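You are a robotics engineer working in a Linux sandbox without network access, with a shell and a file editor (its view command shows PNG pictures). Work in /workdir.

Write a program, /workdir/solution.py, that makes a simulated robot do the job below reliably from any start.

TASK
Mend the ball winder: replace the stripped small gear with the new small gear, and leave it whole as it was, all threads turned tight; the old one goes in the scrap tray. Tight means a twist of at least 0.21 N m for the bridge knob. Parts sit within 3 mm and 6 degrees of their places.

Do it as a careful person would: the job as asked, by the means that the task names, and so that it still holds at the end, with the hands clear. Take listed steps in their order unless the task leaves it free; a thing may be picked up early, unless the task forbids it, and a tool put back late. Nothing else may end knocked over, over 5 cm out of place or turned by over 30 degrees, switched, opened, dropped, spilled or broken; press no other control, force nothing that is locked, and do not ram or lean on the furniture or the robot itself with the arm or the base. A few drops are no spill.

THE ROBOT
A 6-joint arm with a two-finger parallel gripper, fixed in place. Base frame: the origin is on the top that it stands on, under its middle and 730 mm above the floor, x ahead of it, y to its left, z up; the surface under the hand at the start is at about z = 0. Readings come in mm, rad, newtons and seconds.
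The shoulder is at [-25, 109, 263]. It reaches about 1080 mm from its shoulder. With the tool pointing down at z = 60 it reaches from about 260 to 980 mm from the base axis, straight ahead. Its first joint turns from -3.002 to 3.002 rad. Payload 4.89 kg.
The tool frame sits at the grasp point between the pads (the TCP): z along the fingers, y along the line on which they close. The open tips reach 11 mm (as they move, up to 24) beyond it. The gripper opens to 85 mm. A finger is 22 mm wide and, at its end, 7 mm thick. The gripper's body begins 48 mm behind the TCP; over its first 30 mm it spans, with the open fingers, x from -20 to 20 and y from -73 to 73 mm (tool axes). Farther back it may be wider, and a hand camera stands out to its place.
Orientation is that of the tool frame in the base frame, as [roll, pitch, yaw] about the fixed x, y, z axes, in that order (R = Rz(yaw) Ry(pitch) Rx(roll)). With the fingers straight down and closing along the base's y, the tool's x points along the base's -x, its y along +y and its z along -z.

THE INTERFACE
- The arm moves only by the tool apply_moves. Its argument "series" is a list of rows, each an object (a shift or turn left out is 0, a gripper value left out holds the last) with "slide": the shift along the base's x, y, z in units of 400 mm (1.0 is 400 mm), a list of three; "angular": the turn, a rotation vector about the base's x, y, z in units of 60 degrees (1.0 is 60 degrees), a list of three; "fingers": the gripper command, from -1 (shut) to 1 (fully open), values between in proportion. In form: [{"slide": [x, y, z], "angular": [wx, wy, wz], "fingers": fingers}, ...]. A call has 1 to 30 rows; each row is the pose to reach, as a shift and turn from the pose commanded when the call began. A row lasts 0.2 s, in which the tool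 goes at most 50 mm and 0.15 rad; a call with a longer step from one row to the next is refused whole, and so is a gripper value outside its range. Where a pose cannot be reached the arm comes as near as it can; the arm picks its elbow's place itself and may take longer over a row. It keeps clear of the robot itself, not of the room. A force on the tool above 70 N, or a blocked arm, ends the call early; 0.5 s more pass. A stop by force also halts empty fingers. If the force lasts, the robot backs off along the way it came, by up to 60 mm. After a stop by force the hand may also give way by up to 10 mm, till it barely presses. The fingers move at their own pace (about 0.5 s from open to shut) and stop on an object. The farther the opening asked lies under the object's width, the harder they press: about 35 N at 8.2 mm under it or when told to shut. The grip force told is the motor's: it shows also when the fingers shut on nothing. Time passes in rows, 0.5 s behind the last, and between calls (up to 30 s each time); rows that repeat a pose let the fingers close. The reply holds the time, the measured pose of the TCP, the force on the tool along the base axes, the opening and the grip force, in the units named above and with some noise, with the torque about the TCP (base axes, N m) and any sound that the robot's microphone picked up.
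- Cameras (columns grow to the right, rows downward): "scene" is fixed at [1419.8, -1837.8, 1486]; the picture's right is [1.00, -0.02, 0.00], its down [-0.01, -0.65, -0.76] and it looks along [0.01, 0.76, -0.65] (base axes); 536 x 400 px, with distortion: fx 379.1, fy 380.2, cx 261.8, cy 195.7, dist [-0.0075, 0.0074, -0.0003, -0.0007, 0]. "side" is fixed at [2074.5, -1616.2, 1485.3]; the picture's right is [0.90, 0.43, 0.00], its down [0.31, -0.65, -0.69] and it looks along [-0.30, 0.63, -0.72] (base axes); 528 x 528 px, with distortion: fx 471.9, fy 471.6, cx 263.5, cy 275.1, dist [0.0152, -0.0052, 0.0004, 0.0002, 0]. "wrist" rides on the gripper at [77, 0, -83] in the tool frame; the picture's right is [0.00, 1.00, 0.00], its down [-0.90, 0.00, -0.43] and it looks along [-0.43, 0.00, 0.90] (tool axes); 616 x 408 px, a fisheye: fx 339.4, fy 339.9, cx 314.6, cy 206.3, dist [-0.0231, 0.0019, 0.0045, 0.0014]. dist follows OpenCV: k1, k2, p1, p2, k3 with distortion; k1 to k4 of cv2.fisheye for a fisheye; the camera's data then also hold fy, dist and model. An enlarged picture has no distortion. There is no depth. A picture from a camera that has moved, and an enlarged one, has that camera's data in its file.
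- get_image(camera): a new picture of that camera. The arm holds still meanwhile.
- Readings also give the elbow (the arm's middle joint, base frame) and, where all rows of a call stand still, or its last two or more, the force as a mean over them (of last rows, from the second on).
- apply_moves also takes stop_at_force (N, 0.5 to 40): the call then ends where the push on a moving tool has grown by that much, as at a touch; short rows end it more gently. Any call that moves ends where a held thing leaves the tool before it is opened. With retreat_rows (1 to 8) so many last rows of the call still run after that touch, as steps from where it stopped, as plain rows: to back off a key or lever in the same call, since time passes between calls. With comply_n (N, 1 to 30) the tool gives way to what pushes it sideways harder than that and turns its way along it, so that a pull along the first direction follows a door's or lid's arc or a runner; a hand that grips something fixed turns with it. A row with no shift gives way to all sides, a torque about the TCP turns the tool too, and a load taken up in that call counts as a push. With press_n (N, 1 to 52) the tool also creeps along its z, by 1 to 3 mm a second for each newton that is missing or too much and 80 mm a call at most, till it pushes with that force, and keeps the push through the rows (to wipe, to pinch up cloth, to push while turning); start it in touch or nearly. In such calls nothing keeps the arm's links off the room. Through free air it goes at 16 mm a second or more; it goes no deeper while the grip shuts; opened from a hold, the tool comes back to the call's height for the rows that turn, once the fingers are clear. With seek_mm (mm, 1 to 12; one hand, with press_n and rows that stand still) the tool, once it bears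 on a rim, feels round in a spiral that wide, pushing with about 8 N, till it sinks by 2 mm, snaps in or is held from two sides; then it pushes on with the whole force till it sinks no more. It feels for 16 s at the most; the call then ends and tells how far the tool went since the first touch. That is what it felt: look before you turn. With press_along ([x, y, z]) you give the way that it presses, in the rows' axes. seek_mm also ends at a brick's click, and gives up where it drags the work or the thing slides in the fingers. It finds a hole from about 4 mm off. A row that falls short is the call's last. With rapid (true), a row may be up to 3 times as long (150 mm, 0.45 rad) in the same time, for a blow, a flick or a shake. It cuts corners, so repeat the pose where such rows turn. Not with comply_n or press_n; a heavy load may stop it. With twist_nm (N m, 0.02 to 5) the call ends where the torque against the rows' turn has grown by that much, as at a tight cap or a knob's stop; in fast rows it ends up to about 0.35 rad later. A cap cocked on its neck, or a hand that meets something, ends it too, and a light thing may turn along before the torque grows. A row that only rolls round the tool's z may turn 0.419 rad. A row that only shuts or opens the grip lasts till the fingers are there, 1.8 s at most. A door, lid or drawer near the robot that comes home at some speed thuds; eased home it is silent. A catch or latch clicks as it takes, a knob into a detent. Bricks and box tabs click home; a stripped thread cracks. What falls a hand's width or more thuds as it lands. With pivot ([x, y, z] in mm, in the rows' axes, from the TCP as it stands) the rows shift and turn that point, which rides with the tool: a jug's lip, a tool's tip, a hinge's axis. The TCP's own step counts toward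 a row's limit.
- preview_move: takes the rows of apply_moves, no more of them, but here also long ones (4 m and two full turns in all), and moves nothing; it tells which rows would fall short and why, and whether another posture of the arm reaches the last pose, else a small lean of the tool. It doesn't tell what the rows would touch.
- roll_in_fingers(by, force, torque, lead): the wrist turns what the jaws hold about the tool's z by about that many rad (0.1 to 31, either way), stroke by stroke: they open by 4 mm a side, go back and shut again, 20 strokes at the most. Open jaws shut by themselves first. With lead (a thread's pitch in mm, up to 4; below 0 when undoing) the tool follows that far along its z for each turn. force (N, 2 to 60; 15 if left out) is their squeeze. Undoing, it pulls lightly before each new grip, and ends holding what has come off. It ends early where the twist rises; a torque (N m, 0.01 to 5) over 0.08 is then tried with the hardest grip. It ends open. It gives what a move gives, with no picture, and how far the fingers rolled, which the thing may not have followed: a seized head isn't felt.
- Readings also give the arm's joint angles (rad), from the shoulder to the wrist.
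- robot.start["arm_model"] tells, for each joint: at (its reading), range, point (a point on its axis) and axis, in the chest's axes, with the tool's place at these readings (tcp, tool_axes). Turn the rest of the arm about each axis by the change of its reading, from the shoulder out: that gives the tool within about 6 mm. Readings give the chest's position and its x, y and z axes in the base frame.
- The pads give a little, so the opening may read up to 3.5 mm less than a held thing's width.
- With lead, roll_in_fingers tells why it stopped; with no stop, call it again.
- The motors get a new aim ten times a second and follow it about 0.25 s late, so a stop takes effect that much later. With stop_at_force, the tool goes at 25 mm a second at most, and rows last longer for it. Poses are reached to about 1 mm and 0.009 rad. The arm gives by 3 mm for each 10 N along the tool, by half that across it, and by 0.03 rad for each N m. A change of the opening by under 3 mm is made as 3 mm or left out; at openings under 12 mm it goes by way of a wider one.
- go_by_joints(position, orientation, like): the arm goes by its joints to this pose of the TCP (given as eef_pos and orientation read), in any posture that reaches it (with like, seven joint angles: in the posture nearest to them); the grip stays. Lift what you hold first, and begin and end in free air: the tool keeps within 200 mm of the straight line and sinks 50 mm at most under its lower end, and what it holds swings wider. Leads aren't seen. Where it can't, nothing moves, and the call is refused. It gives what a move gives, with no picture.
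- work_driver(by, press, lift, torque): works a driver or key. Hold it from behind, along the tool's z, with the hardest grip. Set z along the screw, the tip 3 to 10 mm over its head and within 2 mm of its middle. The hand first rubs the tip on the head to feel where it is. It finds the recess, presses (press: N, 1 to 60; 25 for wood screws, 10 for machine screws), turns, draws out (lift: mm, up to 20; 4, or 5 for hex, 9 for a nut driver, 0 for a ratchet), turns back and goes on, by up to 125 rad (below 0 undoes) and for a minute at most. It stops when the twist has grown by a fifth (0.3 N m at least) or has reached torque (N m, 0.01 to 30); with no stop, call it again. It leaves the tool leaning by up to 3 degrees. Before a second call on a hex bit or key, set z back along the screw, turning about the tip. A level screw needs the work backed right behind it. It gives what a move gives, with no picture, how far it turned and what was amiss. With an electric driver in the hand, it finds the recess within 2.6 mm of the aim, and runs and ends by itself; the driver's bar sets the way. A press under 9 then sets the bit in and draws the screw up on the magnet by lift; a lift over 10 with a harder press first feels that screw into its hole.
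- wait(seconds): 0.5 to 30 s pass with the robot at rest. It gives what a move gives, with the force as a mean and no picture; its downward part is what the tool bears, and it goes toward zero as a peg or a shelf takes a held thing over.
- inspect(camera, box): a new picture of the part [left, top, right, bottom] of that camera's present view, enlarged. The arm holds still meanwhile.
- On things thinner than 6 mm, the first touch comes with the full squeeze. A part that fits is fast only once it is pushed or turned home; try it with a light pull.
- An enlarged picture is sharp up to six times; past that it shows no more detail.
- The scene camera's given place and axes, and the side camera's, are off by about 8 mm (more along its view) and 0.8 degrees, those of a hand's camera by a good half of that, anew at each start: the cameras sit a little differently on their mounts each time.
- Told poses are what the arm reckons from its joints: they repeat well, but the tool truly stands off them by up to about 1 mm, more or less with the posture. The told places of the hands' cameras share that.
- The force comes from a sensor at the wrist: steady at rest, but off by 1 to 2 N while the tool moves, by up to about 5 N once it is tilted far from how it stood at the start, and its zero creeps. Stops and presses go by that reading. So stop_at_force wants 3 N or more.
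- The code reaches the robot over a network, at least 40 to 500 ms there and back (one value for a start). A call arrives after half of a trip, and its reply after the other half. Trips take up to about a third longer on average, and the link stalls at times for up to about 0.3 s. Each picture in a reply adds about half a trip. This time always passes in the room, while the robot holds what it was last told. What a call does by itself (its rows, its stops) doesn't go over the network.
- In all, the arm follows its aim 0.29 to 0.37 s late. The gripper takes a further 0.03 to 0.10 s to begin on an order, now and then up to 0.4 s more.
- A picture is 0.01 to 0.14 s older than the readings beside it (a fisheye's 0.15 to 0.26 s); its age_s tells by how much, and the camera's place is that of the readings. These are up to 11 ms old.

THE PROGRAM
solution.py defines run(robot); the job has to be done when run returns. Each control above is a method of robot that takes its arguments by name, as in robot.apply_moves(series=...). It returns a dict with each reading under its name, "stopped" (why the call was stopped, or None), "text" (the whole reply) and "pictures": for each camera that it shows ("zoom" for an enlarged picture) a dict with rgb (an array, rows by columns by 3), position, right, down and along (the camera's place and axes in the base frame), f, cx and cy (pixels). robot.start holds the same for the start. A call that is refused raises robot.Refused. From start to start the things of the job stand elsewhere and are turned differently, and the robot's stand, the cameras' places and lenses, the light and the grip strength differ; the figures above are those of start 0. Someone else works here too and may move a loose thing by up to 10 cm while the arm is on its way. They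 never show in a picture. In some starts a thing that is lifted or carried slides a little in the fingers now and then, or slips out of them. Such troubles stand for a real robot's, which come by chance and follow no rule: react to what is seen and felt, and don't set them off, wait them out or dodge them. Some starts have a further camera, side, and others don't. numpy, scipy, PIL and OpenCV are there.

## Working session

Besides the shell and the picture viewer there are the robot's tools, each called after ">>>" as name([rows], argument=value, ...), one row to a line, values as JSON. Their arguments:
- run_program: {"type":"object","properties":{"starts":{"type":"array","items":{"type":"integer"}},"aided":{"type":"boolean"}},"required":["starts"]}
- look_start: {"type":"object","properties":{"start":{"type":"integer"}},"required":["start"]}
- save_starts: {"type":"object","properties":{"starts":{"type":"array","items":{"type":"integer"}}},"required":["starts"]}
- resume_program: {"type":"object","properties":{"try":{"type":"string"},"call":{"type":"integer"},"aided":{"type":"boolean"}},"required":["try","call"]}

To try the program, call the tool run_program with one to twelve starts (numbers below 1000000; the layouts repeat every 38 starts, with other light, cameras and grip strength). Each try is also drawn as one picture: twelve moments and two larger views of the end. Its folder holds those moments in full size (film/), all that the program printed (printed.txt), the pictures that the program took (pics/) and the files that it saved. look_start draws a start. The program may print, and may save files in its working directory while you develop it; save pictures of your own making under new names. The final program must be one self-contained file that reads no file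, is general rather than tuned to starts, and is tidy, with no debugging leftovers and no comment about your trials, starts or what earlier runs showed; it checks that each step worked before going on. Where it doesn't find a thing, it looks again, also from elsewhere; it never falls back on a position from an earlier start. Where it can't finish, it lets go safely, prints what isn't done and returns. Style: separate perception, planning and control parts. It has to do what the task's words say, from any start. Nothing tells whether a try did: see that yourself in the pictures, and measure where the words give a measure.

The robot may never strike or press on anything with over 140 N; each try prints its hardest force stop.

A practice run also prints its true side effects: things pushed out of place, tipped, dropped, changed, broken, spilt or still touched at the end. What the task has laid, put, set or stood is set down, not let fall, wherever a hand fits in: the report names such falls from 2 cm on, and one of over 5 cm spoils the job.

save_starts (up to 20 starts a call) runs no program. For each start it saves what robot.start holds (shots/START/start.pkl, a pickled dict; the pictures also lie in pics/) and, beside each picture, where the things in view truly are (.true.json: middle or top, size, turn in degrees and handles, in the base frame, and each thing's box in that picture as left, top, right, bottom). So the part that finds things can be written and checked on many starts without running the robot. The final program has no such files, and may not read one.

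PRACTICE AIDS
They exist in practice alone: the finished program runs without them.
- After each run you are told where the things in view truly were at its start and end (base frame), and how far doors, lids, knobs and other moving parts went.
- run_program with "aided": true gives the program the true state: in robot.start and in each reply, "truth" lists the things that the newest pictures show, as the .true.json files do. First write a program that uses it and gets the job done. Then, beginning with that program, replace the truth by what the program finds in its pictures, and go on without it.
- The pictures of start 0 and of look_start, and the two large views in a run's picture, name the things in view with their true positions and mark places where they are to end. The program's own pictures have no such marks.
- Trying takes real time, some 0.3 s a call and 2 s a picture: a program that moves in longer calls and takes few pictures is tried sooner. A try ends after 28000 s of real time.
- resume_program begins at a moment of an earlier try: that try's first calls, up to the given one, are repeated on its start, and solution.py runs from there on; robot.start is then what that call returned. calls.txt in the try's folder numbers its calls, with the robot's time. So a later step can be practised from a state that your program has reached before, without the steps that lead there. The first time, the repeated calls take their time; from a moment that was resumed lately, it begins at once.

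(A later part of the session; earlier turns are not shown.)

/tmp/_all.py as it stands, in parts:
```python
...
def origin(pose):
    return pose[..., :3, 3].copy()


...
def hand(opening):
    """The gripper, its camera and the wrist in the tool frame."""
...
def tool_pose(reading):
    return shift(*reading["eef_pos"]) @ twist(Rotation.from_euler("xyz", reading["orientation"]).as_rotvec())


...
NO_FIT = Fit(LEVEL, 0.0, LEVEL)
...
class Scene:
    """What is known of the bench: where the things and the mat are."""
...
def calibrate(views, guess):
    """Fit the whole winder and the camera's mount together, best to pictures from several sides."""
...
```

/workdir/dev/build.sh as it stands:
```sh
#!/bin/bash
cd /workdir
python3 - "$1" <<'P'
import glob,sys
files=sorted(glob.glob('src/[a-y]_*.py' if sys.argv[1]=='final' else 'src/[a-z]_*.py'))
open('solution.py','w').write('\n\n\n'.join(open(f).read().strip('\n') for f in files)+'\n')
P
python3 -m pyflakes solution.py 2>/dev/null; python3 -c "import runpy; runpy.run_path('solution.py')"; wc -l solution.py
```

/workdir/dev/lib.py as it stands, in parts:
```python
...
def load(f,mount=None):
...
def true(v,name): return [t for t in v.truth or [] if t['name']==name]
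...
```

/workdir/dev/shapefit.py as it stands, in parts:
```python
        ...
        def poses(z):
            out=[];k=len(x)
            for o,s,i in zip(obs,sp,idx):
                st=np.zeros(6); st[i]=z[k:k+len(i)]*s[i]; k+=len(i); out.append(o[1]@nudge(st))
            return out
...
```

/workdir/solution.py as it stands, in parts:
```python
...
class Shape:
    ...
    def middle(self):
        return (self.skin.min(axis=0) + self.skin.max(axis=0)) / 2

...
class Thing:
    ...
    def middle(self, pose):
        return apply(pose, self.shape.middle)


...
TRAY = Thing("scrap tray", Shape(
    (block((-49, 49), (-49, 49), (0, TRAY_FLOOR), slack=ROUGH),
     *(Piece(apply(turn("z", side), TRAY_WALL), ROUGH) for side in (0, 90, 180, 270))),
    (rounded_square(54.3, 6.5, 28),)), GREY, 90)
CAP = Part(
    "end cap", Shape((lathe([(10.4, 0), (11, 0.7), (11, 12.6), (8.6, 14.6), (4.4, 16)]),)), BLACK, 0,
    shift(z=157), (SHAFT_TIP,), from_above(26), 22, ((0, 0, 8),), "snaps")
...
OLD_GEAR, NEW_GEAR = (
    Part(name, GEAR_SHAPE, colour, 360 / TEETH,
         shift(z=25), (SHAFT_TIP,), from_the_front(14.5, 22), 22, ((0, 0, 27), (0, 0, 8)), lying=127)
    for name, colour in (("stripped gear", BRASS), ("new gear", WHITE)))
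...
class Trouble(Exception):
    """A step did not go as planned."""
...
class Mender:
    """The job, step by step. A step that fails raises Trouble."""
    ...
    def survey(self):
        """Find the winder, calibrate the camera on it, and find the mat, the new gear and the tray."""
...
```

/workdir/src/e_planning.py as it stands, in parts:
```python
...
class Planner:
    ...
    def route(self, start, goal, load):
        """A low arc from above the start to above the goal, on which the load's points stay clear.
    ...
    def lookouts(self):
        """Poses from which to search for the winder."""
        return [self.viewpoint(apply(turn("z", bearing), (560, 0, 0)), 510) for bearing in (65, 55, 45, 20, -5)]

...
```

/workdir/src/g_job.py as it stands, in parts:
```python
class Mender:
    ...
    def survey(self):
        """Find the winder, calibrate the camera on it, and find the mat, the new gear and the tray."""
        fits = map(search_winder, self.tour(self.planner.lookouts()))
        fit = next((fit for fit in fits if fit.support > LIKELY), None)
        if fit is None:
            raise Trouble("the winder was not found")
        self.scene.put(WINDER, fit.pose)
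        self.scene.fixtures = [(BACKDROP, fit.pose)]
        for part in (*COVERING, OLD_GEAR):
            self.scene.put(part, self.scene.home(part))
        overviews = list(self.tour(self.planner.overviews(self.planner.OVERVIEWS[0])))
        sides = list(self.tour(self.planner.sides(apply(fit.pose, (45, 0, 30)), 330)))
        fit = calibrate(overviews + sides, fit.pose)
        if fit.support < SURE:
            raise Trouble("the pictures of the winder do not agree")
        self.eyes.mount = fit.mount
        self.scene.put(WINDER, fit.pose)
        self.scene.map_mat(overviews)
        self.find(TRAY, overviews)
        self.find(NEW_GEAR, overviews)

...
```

```bash
cd /workdir && python3 - <<'E'
f='src/g_job.py'; s=open(f).read()
a='''        fit = calibrate(overviews + sides, fit.pose)
'''
b='''        fit = calibrate(overviews + sides, fit.pose) if overviews else NO_FIT
'''
assert s.count(a)==1; open(f,'w').write(s.replace(a,b))
E
dev/build.sh final; cat > /tmp/a.py <<'E'
import sys,json,os; sys.path.insert(0,'dev')
from lib import *
rows=[]
for s in sorted(map(int,os.listdir('shots'))):
    d=pickle.load(open(f'shots/{s}/start.pkl','rb'))
    sc=Scene(); pl=Planner(d,sc); st=tool_pose(d); q=pl.arm.angles
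    L=pl.lookouts(); g=[l for l in L if l is not None][0]
    try: path=pl.route(st,g,hand(85).skin); lead=origin(path[0])-origin(st)
    except Trouble as t: lead=str(t)
    lim=np.interp(q[0],(0.6,0.9,1.1,1.3,1.45,1.6,1.75,1.9),(-.4,-.3,-.3,-.26,-.22,-.18,-.12,-.06))
    leaf=None
    for cam in ('scene','wrist','side'):
        p=f'shots/{s}/pics/000_{cam}.true.json'
        if os.path.exists(p):
            J=json.load(open(p)); J=J if isinstance(J,list) else next(v for v in J.values() if isinstance(v,list))
            for t in J:
                if 'leaflet' in t['name']: leaf=t
    rows.append((s,origin(st),q[:2],q[1]-lim,lead,leaf and np.array(leaf['centre']),sum(l is not None for l in L),d['width'],np.array(d['orientation'])))
    if s==215: print(leaf)
P=np.array([r[1] for r in rows]); print(P.min(0),P.max(0), set(r[6] for r in rows), min(r[7] for r in rows), np.abs(np.abs([r[8] for r in rows])-[np.pi,0,np.pi]).max(0))
print('fails',[r[0] for r in rows if isinstance(r[4],str)])
print('post'); [print(r[0],r[1],r[2],round(r[3],2),r[4],r[5]) for r in sorted(rows,key=lambda r:r[3])[:10]]
print('leaflet'); [print(r[0],r[1],r[2],round(r[3],2),r[4],r[5]) for r in sorted([r for r in rows if r[1][0]<30],key=lambda r:r[1][2])[:10]]
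print('far'); [print(r[0],r[1],r[2],round(r[3],2),r[4],r[5]) for r in sorted(rows,key=lambda r:r[2][0])[:4]]
E
OMP_NUM_THREADS=1 python3 /tmp/a.py
```

```text
1890 solution.py
{'name': 'ball winder leaflet', 'centre': [7.0, 430.0, 213.0], 'size': [420.0, 193.0, 265.0], 'yaw': 90.0, 'tilt': 0, 'foot_top_z': [80.0, 345.0], 'box': [89, 50, 161, 124]}
[-144.2  135.4  339. ] [620.1 643.4 445.1] {5} 85.0 [0.01 0.   0.  ]
fails []
post
2 [-144.2  359.8  368.9] [ 1.76 -0.22] -0.11 [ 8.93 10.98 37.45] [-43. 530. 213.]
7014 [-96.4 376.  383.5] [ 1.63 -0.25] -0.08 [ 9.53 10.46 22.87] [  7. 480. 213.]
4 [-87.1 378.  396.9] [ 1.61 -0.26] -0.08 [ 9.6  10.34  9.49] [  7. 480. 213.]
215 [-97.4 375.7 354.3] [ 1.63 -0.24] -0.07 [ 9.39 10.32 52.07] [  7. 430. 213.]
7004 [365.2 234.4 434.4] [ 0.3  -0.31] 0.09 [ 4.48 13.87 -1.39] None
7075 [ -7.2 444.9 394.4] [ 1.42 -0.14] 0.09 [ 0.   0.  11.8] [  7. 430. 213.]
7078 [-139.8  452.9  402.4] [ 1.71 -0.03] 0.1 [0.   0.   3.81] [-43. 530. 213.]
7034 [-93.2 463.2 417.2] [ 1.61 -0.05] 0.12 [-0.  0.  0.] [  7. 480. 213.]
7033 [-94.3 464.4 436.1] [ 1.61 -0.05] 0.12 [0. 0. 0.] [  3. 480. 213.]
7000 [-85.6 466.6 432.5] [ 1.6  -0.05] 0.13 [0. 0. 0.] [  7. 480. 213.]
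leaflet
7079 [-92.1 533.3 342.3] [1.6  0.14] 0.32 [ 0.    0.   63.92] [  7. 430. 213.]
7025 [-12.2 475.8 343. ] [ 1.44 -0.04] 0.18 [-0.    0.   63.21] [  7. 480. 213.]
1 [-11.2 519.3 344. ] [1.45 0.07] 0.29 [-0.   0.  62.2] [  7. 480. 213.]
7064 [  5.4 501.1 345.7] [1.41 0.02] 0.25 [ 0.   0.  60.5] [  7. 480. 213.]
7073 [  2.8 512.1 346.1] [1.42 0.04] 0.27 [ 0.   -0.   60.12] [  5. 529. 213.]
36 [-22.2 643.4 351. ] [1.49 0.36] 0.57 [-0.   0.  55.2] [  7. 480. 213.]
215 [-97.4 375.7 354.3] [ 1.63 -0.24] -0.07 [ 9.39 10.32 52.07] [  7. 430. 213.]
2 [-144.2  359.8  368.9] [ 1.76 -0.22] -0.11 [ 8.93 10.98 37.45] [-43. 530. 213.]
7058 [  5.  560.9 373.7] [1.43 0.14] 0.37 [-0.    0.   32.58] [  7. 480. 213.]
26 [-41.2 612.7 375.8] [1.52 0.28] 0.48 [-0.   0.  30.4] [  7. 480. 213.]
far
7012 [465.1 135.4 378.1] [ 0.   -0.19] 0.21 [ 1.32  7.02 28.23] None
7011 [442.7 138.5 408.3] [ 0.01 -0.25] 0.15 [ 3.33 13.55  0.07] None
7005 [502.1 140.3 420. ] [ 0.01 -0.11] 0.29 [ 0. -0.  0.] None
7029 [445.9 139.4 400.9] [ 0.01 -0.25] 0.15 [ 3.21 13.61  5.51] None
```

```bash
cd /workdir && cat >> solution.py <<'E'


def run(robot):
    m = Mender(robot)
    init = Trouble.__init__
    def loud(s, *a):
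        init(s, *a); print("TROUBLE", *a)
    Trouble.__init__ = loud
    m.survey()
    print("SURVEYED", {t.name: np.round(t.middle(m.scene.poses[t])).tolist() for t in (NEW_GEAR, TRAY, CAP)})
E
```

```text
(no output)
```

>>> run_program(starts=[215,2,7014,4,7004,7079,7025,7064,7073,7011,7078,7012], aided=true)

```text
start 215: the program ran to its end; ended at 70 s after 38 calls; force stops 0; side effects: none; picture: runs/043_start215/film.png
truly, at the start (base frame, mm): wooden gear middle [265.0, 475.0, 58.0], turned 90.0 degrees; new small gear middle [415.0, 317.0, 27.0], turned -45.0 degrees; gear bridge middle [265.0, 436.0, 61.0], turned 90.0 degrees; platter middle [265.0, 380.0, 75.0], turned 90.0 degrees; winding cone middle [265.0, 380.0, 122.0], turned 90.0 degrees; winder crank middle [288.0, 475.0, 95.0], turned 90.0 degrees; end cap middle [265.0, 380.0, 174.0], turned 90.0 degrees; stripped small gear middle [265.0, 380.0, 52.0], turned 90.0 degrees; winder scrap top [370.0, 720.0, 13.0], turned 90.0 degrees; ball winder leaflet middle [7.0, 430.0, 213.0], turned 90.0 degrees
truly, at the end (base frame, mm): wooden gear middle [265.0, 475.0, 58.0], turned 90.0 degrees; new small gear middle [415.0, 317.0, 27.0], turned -45.0 degrees; gear bridge middle [265.0, 436.0, 61.0], turned 90.0 degrees; platter middle [265.0, 380.0, 75.0], turned 90.0 degrees; winding cone middle [265.0, 380.0, 122.0], turned 90.0 degrees; bridge knob middle [265.0, 312.0, 75.0], turned 90.0 degrees; bridge knob middle [265.0, 560.0, 75.0], turned 90.0 degrees; winder crank middle [288.0, 475.0, 95.0], turned 90.0 degrees; end cap middle [265.0, 380.0, 174.0], turned 90.0 degrees; stripped small gear middle [265.0, 380.0, 52.0], turned 90.0 degrees;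 winder scrap top [370.0, 720.0, 13.0], turned 90.0 degrees; ball winder kit board middle [310.0, 430.0, 5.0], turned 90.0 degrees; ball winder base middle [265.0, 425.0, 93.0], turned 90.0 degrees; scrap tray middle [370.0, 720.0, 23.0], turned 90.0 degrees
SURVEYED {'new gear': [416.0, 317.0, 27.0], 'scrap tray': [371.0, 720.0, 23.0], 'end cap': [265.0, 380.0, 174.0]}

start 2: the program ran to its end; ended at 75 s after 38 calls; force stops 0; side effects: none; picture: runs/043_start2/film.png
truly, at the start (base frame, mm): wooden gear middle [215.0, 575.0, 58.0], turned 90.0 degrees; new small gear middle [384.0, 296.0, 27.0], turned -14.0 degrees; gear bridge middle [215.0, 536.0, 61.0], turned 90.0 degrees; platter middle [215.0, 480.0, 75.0], turned 90.0 degrees; winding cone middle [215.0, 480.0, 122.0], turned 90.0 degrees; bridge knob middle [215.0, 412.0, 75.0], turned 90.0 degrees; winder crank middle [238.0, 575.0, 95.0], turned 90.0 degrees; end cap middle [215.0, 480.0, 174.0], turned 90.0 degrees; stripped small gear middle [215.0, 480.0, 52.0], turned 90.0 degrees; ball winder leaflet middle [-43.0, 530.0, 213.0], turned 90.0 degrees
truly, at the end (base frame, mm): wooden gear middle [215.0, 575.0, 58.0], turned 90.0 degrees; new small gear middle [384.0, 296.0, 27.0], turned -14.0 degrees; gear bridge middle [215.0, 536.0, 61.0], turned 90.0 degrees; platter middle [215.0, 480.0, 75.0], turned 90.0 degrees; winding cone middle [215.0, 480.0, 122.0], turned 90.0 degrees; bridge knob middle [215.0, 412.0, 75.0], turned 90.0 degrees; bridge knob middle [215.0, 660.0, 75.0], turned 90.0 degrees; winder crank middle [238.0, 575.0, 95.0], turned 90.0 degrees; end cap middle [215.0, 480.0, 174.0], turned 90.0 degrees; stripped small gear middle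 [215.0, 480.0, 52.0], turned 90.0 degrees; winder scrap top [320.0, 820.0, 13.0], turned 90.0 degrees; ball winder kit board middle [260.0, 530.0, 5.0], turned 90.0 degrees; ball winder base middle [215.0, 525.0, 93.0], turned 90.0 degrees
SURVEYED {'new gear': [384.0, 296.0, 27.0], 'scrap tray': [321.0, 820.0, 23.0], 'end cap': [215.0, 480.0, 174.0]}

start 7014: the program ran to its end; ended at 73 s after 38 calls; force stops 0; side effects: none; picture: runs/043_start7014/film.png
truly, at the start (base frame, mm): wooden gear middle [265.0, 525.0, 58.0], turned 90.0 degrees; new small gear middle [451.0, 204.0, 27.0], turned -115.0 degrees; gear bridge middle [265.0, 486.0, 61.0], turned 90.0 degrees; platter middle [265.0, 430.0, 75.0], turned 90.0 degrees; winding cone middle [265.0, 430.0, 122.0], turned 90.0 degrees; bridge knob middle [265.0, 362.0, 75.0], turned 90.0 degrees; bridge knob middle [265.0, 610.0, 75.0], turned 90.0 degrees; winder crank middle [288.0, 525.0, 95.0], turned 90.0 degrees; end cap middle [265.0, 430.0, 174.0], turned 90.0 degrees; winder scrap top [370.0, 770.0, 13.0], turned 90.0 degrees; ball winder leaflet middle [7.0, 480.0, 213.0], turned 90.0 degrees
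truly, at the end (base frame, mm): wooden gear middle [265.0, 525.0, 58.0], turned 90.0 degrees; new small gear middle [451.0, 204.0, 27.0], turned -115.0 degrees; gear bridge middle [265.0, 486.0, 61.0], turned 90.0 degrees; platter middle [265.0, 430.0, 75.0], turned 90.0 degrees; winding cone middle [265.0, 430.0, 122.0], turned 90.0 degrees; bridge knob middle [265.0, 362.0, 75.0], turned 90.0 degrees; bridge knob middle [265.0, 610.0, 75.0], turned 90.0 degrees; winder crank middle [288.0, 525.0, 95.0], turned 90.0 degrees; end cap middle [265.0, 430.0, 174.0], turned 90.0 degrees; stripped small gear middle [265.0, 430.0, 52.0], turned 90.0 degrees; winder scrap top [370.0, 770.0, 13.0], turned 90.0 degrees; ball winder kit board middle [310.0, 480.0, 5.0], turned 90.0 degrees; ball winder base middle [265.0, 475.0, 93.0], turned 90.0 degrees
SURVEYED {'new gear': [452.0, 204.0, 27.0], 'scrap tray': [371.0, 770.0, 23.0], 'end cap': [266.0, 430.0, 174.0]}

start 4: the program ran to its end; ended at 68 s after 38 calls; force stops 0; side effects: none; picture: runs/043_start4/film.png
truly, at the start (base frame, mm): wooden gear middle [265.0, 525.0, 58.0], turned 90.0 degrees; new small gear middle [316.0, 166.0, 27.0], turned -80.0 degrees; gear bridge middle [265.0, 486.0, 61.0], turned 90.0 degrees; platter middle [265.0, 430.0, 75.0], turned 90.0 degrees; winding cone middle [265.0, 430.0, 122.0], turned 90.0 degrees; bridge knob middle [265.0, 362.0, 75.0], turned 90.0 degrees; winder crank middle [288.0, 525.0, 95.0], turned 90.0 degrees; end cap middle [265.0, 430.0, 174.0], turned 90.0 degrees; stripped small gear middle [265.0, 430.0, 52.0], turned 90.0 degrees; winder scrap top [370.0, 770.0, 13.0], turned 90.0 degrees; ball winder leaflet middle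 [7.0, 480.0, 213.0], turned 90.0 degrees
truly, at the end (base frame, mm): wooden gear middle [265.0, 525.0, 58.0], turned 90.0 degrees; new small gear middle [316.0, 166.0, 27.0], turned -80.0 degrees; gear bridge middle [265.0, 486.0, 61.0], turned 90.0 degrees; platter middle [265.0, 430.0, 75.0], turned 90.0 degrees; winding cone middle [265.0, 430.0, 122.0], turned 90.0 degrees; bridge knob middle [265.0, 362.0, 75.0], turned 90.0 degrees; bridge knob middle [265.0, 610.0, 75.0], turned 90.0 degrees; winder crank middle [288.0, 525.0, 95.0], turned 90.0 degrees; end cap middle [265.0, 430.0, 174.0], turned 90.0 degrees; stripped small gear middle [265.0, 430.0, 52.0], turned 90.0 degrees; winder scrap top [370.0, 770.0, 13.0], turned 90.0 degrees; ball winder kit board middle [310.0, 480.0, 5.0], turned 90.0 degrees; ball winder base middle [265.0, 475.0, 93.0], turned 90.0 degrees; bearing knob middle [188.0, 330.0, -214.0], turned 90.0 degrees
SURVEYED {'new gear': [316.0, 166.0, 27.0], 'scrap tray': [371.0, 770.0, 23.0], 'end cap': [265.0, 430.0, 174.0]}

start 7004: the program ran to its end; ended at 68 s after 38 calls; force stops 0; side effects: none; picture: runs/043_start7004/film.png
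truly, at the start (base frame, mm): wooden gear middle [265.0, 525.0, 58.0], turned 90.0 degrees; new small gear middle [415.0, 210.0, 27.0], turned 42.0 degrees; gear bridge middle [265.0, 486.0, 61.0], turned 90.0 degrees; platter middle [265.0, 430.0, 75.0], turned 90.0 degrees; winding cone middle [265.0, 430.0, 122.0], turned 90.0 degrees; bridge knob middle [265.0, 362.0, 75.0], turned 90.0 degrees; bridge knob middle [265.0, 610.0, 75.0], turned 90.0 degrees; winder crank middle [288.0, 525.0, 95.0], turned 90.0 degrees; end cap middle [265.0, 430.0, 174.0], turned 90.0 degrees; stripped small gear middle [265.0, 430.0, 52.0], turned 90.0 degrees; winder scrap top [244.0, 707.0, 13.0], turned 173.0 degrees
truly, at the end (base frame, mm): wooden gear middle [265.0, 525.0, 58.0], turned 90.0 degrees; new small gear middle [415.0, 210.0, 27.0], turned 42.0 degrees; gear bridge middle [265.0, 486.0, 61.0], turned 90.0 degrees; platter middle [265.0, 430.0, 75.0], turned 90.0 degrees; winding cone middle [265.0, 430.0, 122.0], turned 90.0 degrees; bridge knob middle [265.0, 362.0, 75.0], turned 90.0 degrees; bridge knob middle [265.0, 610.0, 75.0], turned 90.0 degrees; winder crank middle [288.0, 525.0, 95.0], turned 90.0 degrees; end cap middle [265.0, 430.0, 174.0], turned 90.0 degrees; stripped small gear middle [265.0, 430.0, 52.0], turned 90.0 degrees; winder scrap top [244.0, 707.0, 13.0], turned 173.0 degrees; ball winder kit board middle [310.0, 480.0, 5.0], turned 90.0 degrees; ball winder base middle [265.0, 475.0, 93.0], turned 90.0 degrees
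SURVEYED {'new gear': [416.0, 210.0, 27.0], 'scrap tray': [244.0, 709.0, 21.0], 'end cap': [266.0, 430.0, 174.0]}

start 7079: the program ran to its end; ended at 72 s after 38 calls; force stops 0; side effects: none; picture: runs/043_start7079/film.png
truly, at the start (base frame, mm): wooden gear middle [265.0, 475.0, 58.0], turned 90.0 degrees; new small gear middle [389.0, 429.0, 27.0], turned -47.0 degrees; gear bridge middle [265.0, 436.0, 61.0], turned 90.0 degrees; platter middle [265.0, 380.0, 75.0], turned 90.0 degrees; winding cone middle [265.0, 380.0, 122.0], turned 90.0 degrees; winder crank middle [288.0, 475.0, 95.0], turned 90.0 degrees; end cap middle [265.0, 380.0, 174.0], turned 90.0 degrees; stripped small gear middle [265.0, 380.0, 52.0], turned 90.0 degrees; winder scrap top [370.0, 720.0, 13.0], turned 90.0 degrees; ball winder leaflet middle [7.0, 430.0, 213.0], turned 90.0 degrees
truly, at the end (base frame, mm): wooden gear middle [265.0, 475.0, 58.0], turned 90.0 degrees; new small gear middle [389.0, 429.0, 27.0], turned -47.0 degrees; gear bridge middle [265.0, 436.0, 61.0], turned 90.0 degrees; platter middle [265.0, 380.0, 75.0], turned 90.0 degrees; winding cone middle [265.0, 380.0, 122.0], turned 90.0 degrees; bridge knob middle [265.0, 312.0, 75.0], turned 90.0 degrees; bridge knob middle [265.0, 560.0, 75.0], turned 90.0 degrees; winder crank middle [288.0, 475.0, 95.0], turned 90.0 degrees; end cap middle [265.0, 380.0, 174.0], turned 90.0 degrees; stripped small gear middle [265.0, 380.0, 52.0], turned 90.0 degrees; winder scrap top [370.0, 720.0, 13.0], turned 90.0 degrees; ball winder kit board middle [310.0, 430.0, 5.0], turned 90.0 degrees; ball winder base middle [265.0, 425.0, 93.0], turned 90.0 degrees; scrap tray middle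 [370.0, 720.0, 23.0], turned 90.0 degrees
SURVEYED {'new gear': [389.0, 430.0, 27.0], 'scrap tray': [370.0, 721.0, 22.0], 'end cap': [265.0, 381.0, 174.0]}

start 7025: the program ran to its end; ended at 68 s after 38 calls; force stops 0; side effects: none; picture: runs/043_start7025/film.png
truly, at the start (base frame, mm): wooden gear middle [265.0, 525.0, 58.0], turned 90.0 degrees; new small gear middle [423.0, 425.0, 27.0], turned -70.0 degrees; gear bridge middle [265.0, 486.0, 61.0], turned 90.0 degrees; platter middle [265.0, 430.0, 75.0], turned 90.0 degrees; winding cone middle [265.0, 430.0, 122.0], turned 90.0 degrees; bridge knob middle [265.0, 362.0, 75.0], turned 90.0 degrees; bridge knob middle [265.0, 610.0, 75.0], turned 90.0 degrees; winder crank middle [288.0, 525.0, 95.0], turned 90.0 degrees; end cap middle [265.0, 430.0, 174.0], turned 90.0 degrees; stripped small gear middle [265.0, 430.0, 52.0], turned 90.0 degrees; winder scrap top [370.0, 770.0, 13.0], turned 90.0 degrees; ball winder leaflet middle [7.0, 480.0, 213.0], turned 90.0 degrees; ball winder base middle [265.0, 475.0, 93.0], turned 90.0 degrees
truly, at the end (base frame, mm): wooden gear middle [265.0, 525.0, 58.0], turned 90.0 degrees; new small gear middle [423.0, 425.0, 27.0], turned -70.0 degrees; gear bridge middle [265.0, 486.0, 61.0], turned 90.0 degrees; platter middle [265.0, 430.0, 75.0], turned 90.0 degrees; winding cone middle [265.0, 430.0, 122.0], turned 90.0 degrees; bridge knob middle [265.0, 362.0, 75.0], turned 90.0 degrees; bridge knob middle [265.0, 610.0, 75.0], turned 90.0 degrees; winder crank middle [288.0, 525.0, 95.0], turned 90.0 degrees; end cap middle [265.0, 430.0, 174.0], turned 90.0 degrees; stripped small gear middle [265.0, 430.0, 52.0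], turned 90.0 degrees; winder scrap top [370.0, 770.0, 13.0], turned 90.0 degrees; ball winder kit board middle [310.0, 480.0, 5.0], turned 90.0 degrees; ball winder base middle [265.0, 475.0, 93.0], turned 90.0 degrees; scrap tray middle [370.0, 770.0, 23.0], turned 90.0 degrees
SURVEYED {'new gear': [424.0, 425.0, 27.0], 'scrap tray': [371.0, 769.0, 23.0], 'end cap': [265.0, 429.0, 174.0]}

start 7064: the program ran to its end; ended at 77 s after 38 calls; force stops 0; side effects: none; picture: runs/043_start7064/film.png
truly, at the start (base frame, mm): wooden gear middle [265.0, 525.0, 58.0], turned 90.0 degrees; new small gear middle [326.0, 199.0, 27.0], turned 31.0 degrees; gear bridge middle [265.0, 486.0, 61.0], turned 90.0 degrees; platter middle [265.0, 430.0, 75.0], turned 90.0 degrees; winding cone middle [265.0, 430.0, 122.0], turned 90.0 degrees; bridge knob middle [265.0, 362.0, 75.0], turned 90.0 degrees; bridge knob middle [265.0, 610.0, 75.0], turned 90.0 degrees; winder crank middle [288.0, 525.0, 95.0], turned 90.0 degrees; end cap middle [265.0, 430.0, 174.0], turned 90.0 degrees; stripped small gear middle [265.0, 430.0, 52.0], turned 90.0 degrees; ball winder leaflet middle [7.0, 480.0, 213.0], turned 90.0 degrees; ball winder base middle [265.0, 475.0, 93.0], turned 90.0 degrees
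truly, at the end (base frame, mm): wooden gear middle [265.0, 525.0, 58.0], turned 90.0 degrees; new small gear middle [326.0, 199.0, 27.0], turned 31.0 degrees; gear bridge middle [265.0, 486.0, 61.0], turned 90.0 degrees; platter middle [265.0, 430.0, 75.0], turned 90.0 degrees; winding cone middle [265.0, 430.0, 122.0], turned 90.0 degrees; bridge knob middle [265.0, 362.0, 75.0], turned 90.0 degrees; bridge knob middle [265.0, 610.0, 75.0], turned 90.0 degrees; winder crank middle [288.0, 525.0, 95.0], turned 90.0 degrees; end cap middle [265.0, 430.0, 174.0], turned 90.0 degrees; stripped small gear middle [265.0, 430.0, 52.0], turned 90.0 degrees; ball winder kit board middle [310.0, 480.0, 5.0], turned 90.0 degrees; ball winder base middle [265.0, 475.0, 93.0], turned 90.0 degrees; bearing knob middle [188.0, 330.0, -214.0], turned 90.0 degrees; large yellow gear middle [125.0, 226.0, -172.0], turned 90.0 degrees
SURVEYED {'new gear': [327.0, 199.0, 27.0], 'scrap tray': [370.0, 770.0, 22.0], 'end cap': [265.0, 430.0, 174.0]}

start 7073: the program ran to its end; ended at 56 s after 29 calls; force stops 0; side effects: none; picture: runs/043_start7073/film.png
truly, at the start (base frame, mm): wooden gear middle [265.0, 575.0, 58.0], turned 90.0 degrees; new small gear middle [442.0, 335.0, 27.0], turned 58.0 degrees; gear bridge middle [265.0, 536.0, 61.0], turned 90.0 degrees; platter middle [265.0, 480.0, 75.0], turned 90.0 degrees; winding cone middle [265.0, 480.0, 122.0], turned 90.0 degrees; bridge knob middle [265.0, 412.0, 75.0], turned 90.0 degrees; bridge knob middle [265.0, 660.0, 75.0], turned 90.0 degrees; winder crank middle [288.0, 575.0, 95.0], turned 90.0 degrees; end cap middle [265.0, 480.0, 174.0], turned 90.0 degrees; stripped small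 gear middle [265.0, 480.0, 52.0], turned 90.0 degrees; winder scrap top [370.0, 820.0, 13.0], turned 90.0 degrees; ball winder leaflet middle [5.0, 529.0, 213.0], turned 89.0 degrees; ball winder base middle [265.0, 525.0, 93.0], turned 90.0 degrees
truly, at the end (base frame, mm): wooden gear middle [265.0, 575.0, 58.0], turned 90.0 degrees; new small gear middle [442.0, 335.0, 27.0], turned 58.0 degrees; gear bridge middle [265.0, 536.0, 61.0], turned 90.0 degrees; platter middle [265.0, 480.0, 75.0], turned 90.0 degrees; winding cone middle [265.0, 480.0, 122.0], turned 90.0 degrees; bridge knob middle [265.0, 412.0, 75.0], turned 90.0 degrees; bridge knob middle [265.0, 660.0, 75.0], turned 90.0 degrees; winder crank middle [288.0, 575.0, 95.0], turned 90.0 degrees; end cap middle [265.0, 480.0, 174.0], turned 90.0 degrees; stripped small gear middle [265.0, 480.0, 52.0], turned 90.0 degrees; winder scrap top [370.0, 820.0, 13.0], turned 90.0 degrees; ball winder kit board middle [310.0, 530.0, 5.0], turned 90.0 degrees; ball winder base middle [265.0, 525.0, 93.0], turned 90.0 degrees
SURVEYED {'new gear': [441.0, 335.0, 28.0], 'scrap tray': [370.0, 818.0, 23.0], 'end cap': [264.0, 479.0, 174.0]}

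start 7011: the program ran to its end; ended at 72 s after 38 calls; force stops 0; side effects: none; picture: runs/043_start7011/film.png
truly, at the start (base frame, mm): wooden gear middle [265.0, 525.0, 58.0], turned 90.0 degrees; new small gear middle [264.0, 251.0, 27.0], turned -39.0 degrees; gear bridge middle [265.0, 486.0, 61.0], turned 90.0 degrees; platter middle [265.0, 430.0, 75.0], turned 90.0 degrees; winding cone middle [265.0, 430.0, 122.0], turned 90.0 degrees; bridge knob middle [265.0, 362.0, 75.0], turned 90.0 degrees; bridge knob middle [265.0, 610.0, 75.0], turned 90.0 degrees; winder crank middle [288.0, 525.0, 95.0], turned 90.0 degrees; end cap middle [265.0, 430.0, 174.0], turned 90.0 degrees; stripped small gear middle [265.0, 430.0, 52.0], turned 90.0 degrees; winder scrap top [370.0, 770.0, 13.0], turned 90.0 degrees
truly, at the end (base frame, mm): wooden gear middle [265.0, 525.0, 58.0], turned 90.0 degrees; new small gear middle [264.0, 251.0, 27.0], turned -39.0 degrees; gear bridge middle [265.0, 486.0, 61.0], turned 90.0 degrees; platter middle [265.0, 430.0, 75.0], turned 90.0 degrees; winding cone middle [265.0, 430.0, 122.0], turned 90.0 degrees; bridge knob middle [265.0, 362.0, 75.0], turned 90.0 degrees; bridge knob middle [265.0, 610.0, 75.0], turned 90.0 degrees; winder crank middle [288.0, 525.0, 95.0], turned 90.0 degrees; end cap middle [265.0, 430.0, 174.0], turned 90.0 degrees; stripped small gear middle [265.0, 430.0, 52.0], turned 90.0 degrees; winder scrap top [370.0, 770.0, 13.0], turned 90.0 degrees; ball winder kit board middle [310.0, 480.0, 5.0], turned 90.0 degrees; ball winder base middle [265.0, 475.0, 93.0], turned 90.0 degrees; bearing knob middle [188.0, 330.0, -214.0], turned 90.0 degrees; large yellow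 gear middle [125.0, 226.0, -172.0], turned 90.0 degrees; bearing knob middle [188.0, 390.0, -214.0], turned 90.0 degrees
SURVEYED {'new gear': [264.0, 251.0, 27.0], 'scrap tray': [371.0, 770.0, 23.0], 'end cap': [265.0, 430.0, 174.0]}

start 7078: the program ran to its end; ended at 68 s after 38 calls; force stops 0; side effects: none; picture: runs/043_start7078/film.png
truly, at the start (base frame, mm): wooden gear middle [215.0, 575.0, 58.0], turned 90.0 degrees; new small gear middle [257.0, 310.0, 27.0], turned 30.0 degrees; gear bridge middle [215.0, 536.0, 61.0], turned 90.0 degrees; platter middle [215.0, 480.0, 75.0], turned 90.0 degrees; winding cone middle [215.0, 480.0, 122.0], turned 90.0 degrees; bridge knob middle [215.0, 412.0, 75.0], turned 90.0 degrees; winder crank middle [238.0, 575.0, 95.0], turned 90.0 degrees; end cap middle [215.0, 480.0, 174.0], turned 90.0 degrees; stripped small gear middle [215.0, 480.0, 52.0], turned 90.0 degrees; ball winder leaflet middle [-43.0, 530.0, 213.0], turned 90.0 degrees
truly, at the end (base frame, mm): wooden gear middle [215.0, 575.0, 58.0], turned 90.0 degrees; new small gear middle [257.0, 310.0, 27.0], turned 30.0 degrees; gear bridge middle [215.0, 536.0, 61.0], turned 90.0 degrees; platter middle [215.0, 480.0, 75.0], turned 90.0 degrees; winding cone middle [215.0, 480.0, 122.0], turned 90.0 degrees; bridge knob middle [215.0, 412.0, 75.0], turned 90.0 degrees; bridge knob middle [215.0, 660.0, 75.0], turned 90.0 degrees; winder crank middle [238.0, 575.0, 95.0], turned 90.0 degrees; end cap middle [215.0, 480.0, 174.0], turned 90.0 degrees; stripped small gear middle [215.0, 480.0, 52.0], turned 90.0 degrees; ball winder kit board middle [260.0, 530.0, 5.0], turned 90.0 degrees; ball winder base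 middle [215.0, 525.0, 93.0], turned 90.0 degrees
SURVEYED {'new gear': [257.0, 310.0, 27.0], 'scrap tray': [321.0, 820.0, 22.0], 'end cap': [215.0, 480.0, 174.0]}

start 7012: the program ran to its end; ended at 76 s after 38 calls; force stops 0; side effects: none; picture: runs/043_start7012/film.png
truly, at the start (base frame, mm): wooden gear middle [265.0, 525.0, 58.0], turned 90.0 degrees; new small gear middle [300.0, 234.0, 27.0], turned -59.0 degrees; gear bridge middle [265.0, 486.0, 61.0], turned 90.0 degrees; platter middle [265.0, 430.0, 75.0], turned 90.0 degrees; winding cone middle [265.0, 430.0, 122.0], turned 90.0 degrees; bridge knob middle [265.0, 362.0, 75.0], turned 90.0 degrees; bridge knob middle [265.0, 610.0, 75.0], turned 90.0 degrees; winder crank middle [288.0, 525.0, 95.0], turned 90.0 degrees; end cap middle [265.0, 430.0, 174.0], turned 90.0 degrees; stripped small gear middle [265.0, 430.0, 52.0], turned 90.0 degrees; winder scrap top [370.0, 770.0, 13.0], turned 90.0 degrees
truly, at the end (base frame, mm): wooden gear middle [265.0, 525.0, 58.0], turned 90.0 degrees; new small gear middle [300.0, 234.0, 27.0], turned -59.0 degrees; gear bridge middle [265.0, 486.0, 61.0], turned 90.0 degrees; platter middle [265.0, 430.0, 75.0], turned 90.0 degrees; winding cone middle [265.0, 430.0, 122.0], turned 90.0 degrees; bridge knob middle [265.0, 362.0, 75.0], turned 90.0 degrees; bridge knob middle [265.0, 610.0, 75.0], turned 90.0 degrees; winder crank middle [288.0, 525.0, 95.0], turned 90.0 degrees; end cap middle [265.0, 430.0, 174.0], turned 90.0 degrees; stripped small gear middle [265.0, 430.0, 52.0], turned 90.0 degrees; winder scrap top [370.0, 770.0, 13.0], turned 90.0 degrees; ball winder kit board middle [310.0, 480.0, 5.0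], turned 90.0 degrees; ball winder base middle [265.0, 475.0, 93.0], turned 90.0 degrees; bearing knob middle [188.0, 330.0, -214.0], turned 90.0 degrees; large yellow gear middle [125.0, 226.0, -172.0], turned 90.0 degrees; bearing knob middle [188.0, 390.0, -214.0], turned 90.0 degrees
SURVEYED {'new gear': [301.0, 235.0, 28.0], 'scrap tray': [371.0, 771.0, 23.0], 'end cap': [266.0, 430.0, 174.0]}
```

```bash
cd /workdir && dev/build.sh final && tail -15 solution.py && rm -rf runs/0[34]*_start*/pics
```

```text
1890 solution.py
                next(self.tour(self.planner.overviews([(45, 0)])), None)


def run(robot):
    mender = Mender(robot)
    steps = mender.steps()
    try:
        while steps:
            steps[0][1]()
            del steps[0]
        print("The winder is mended.")
    except Trouble as trouble:
        print(f"Stopped, because {trouble}. Not done: {', '.join(words for words, _ in steps)}.")
    finally:
        mender.withdraw()
```

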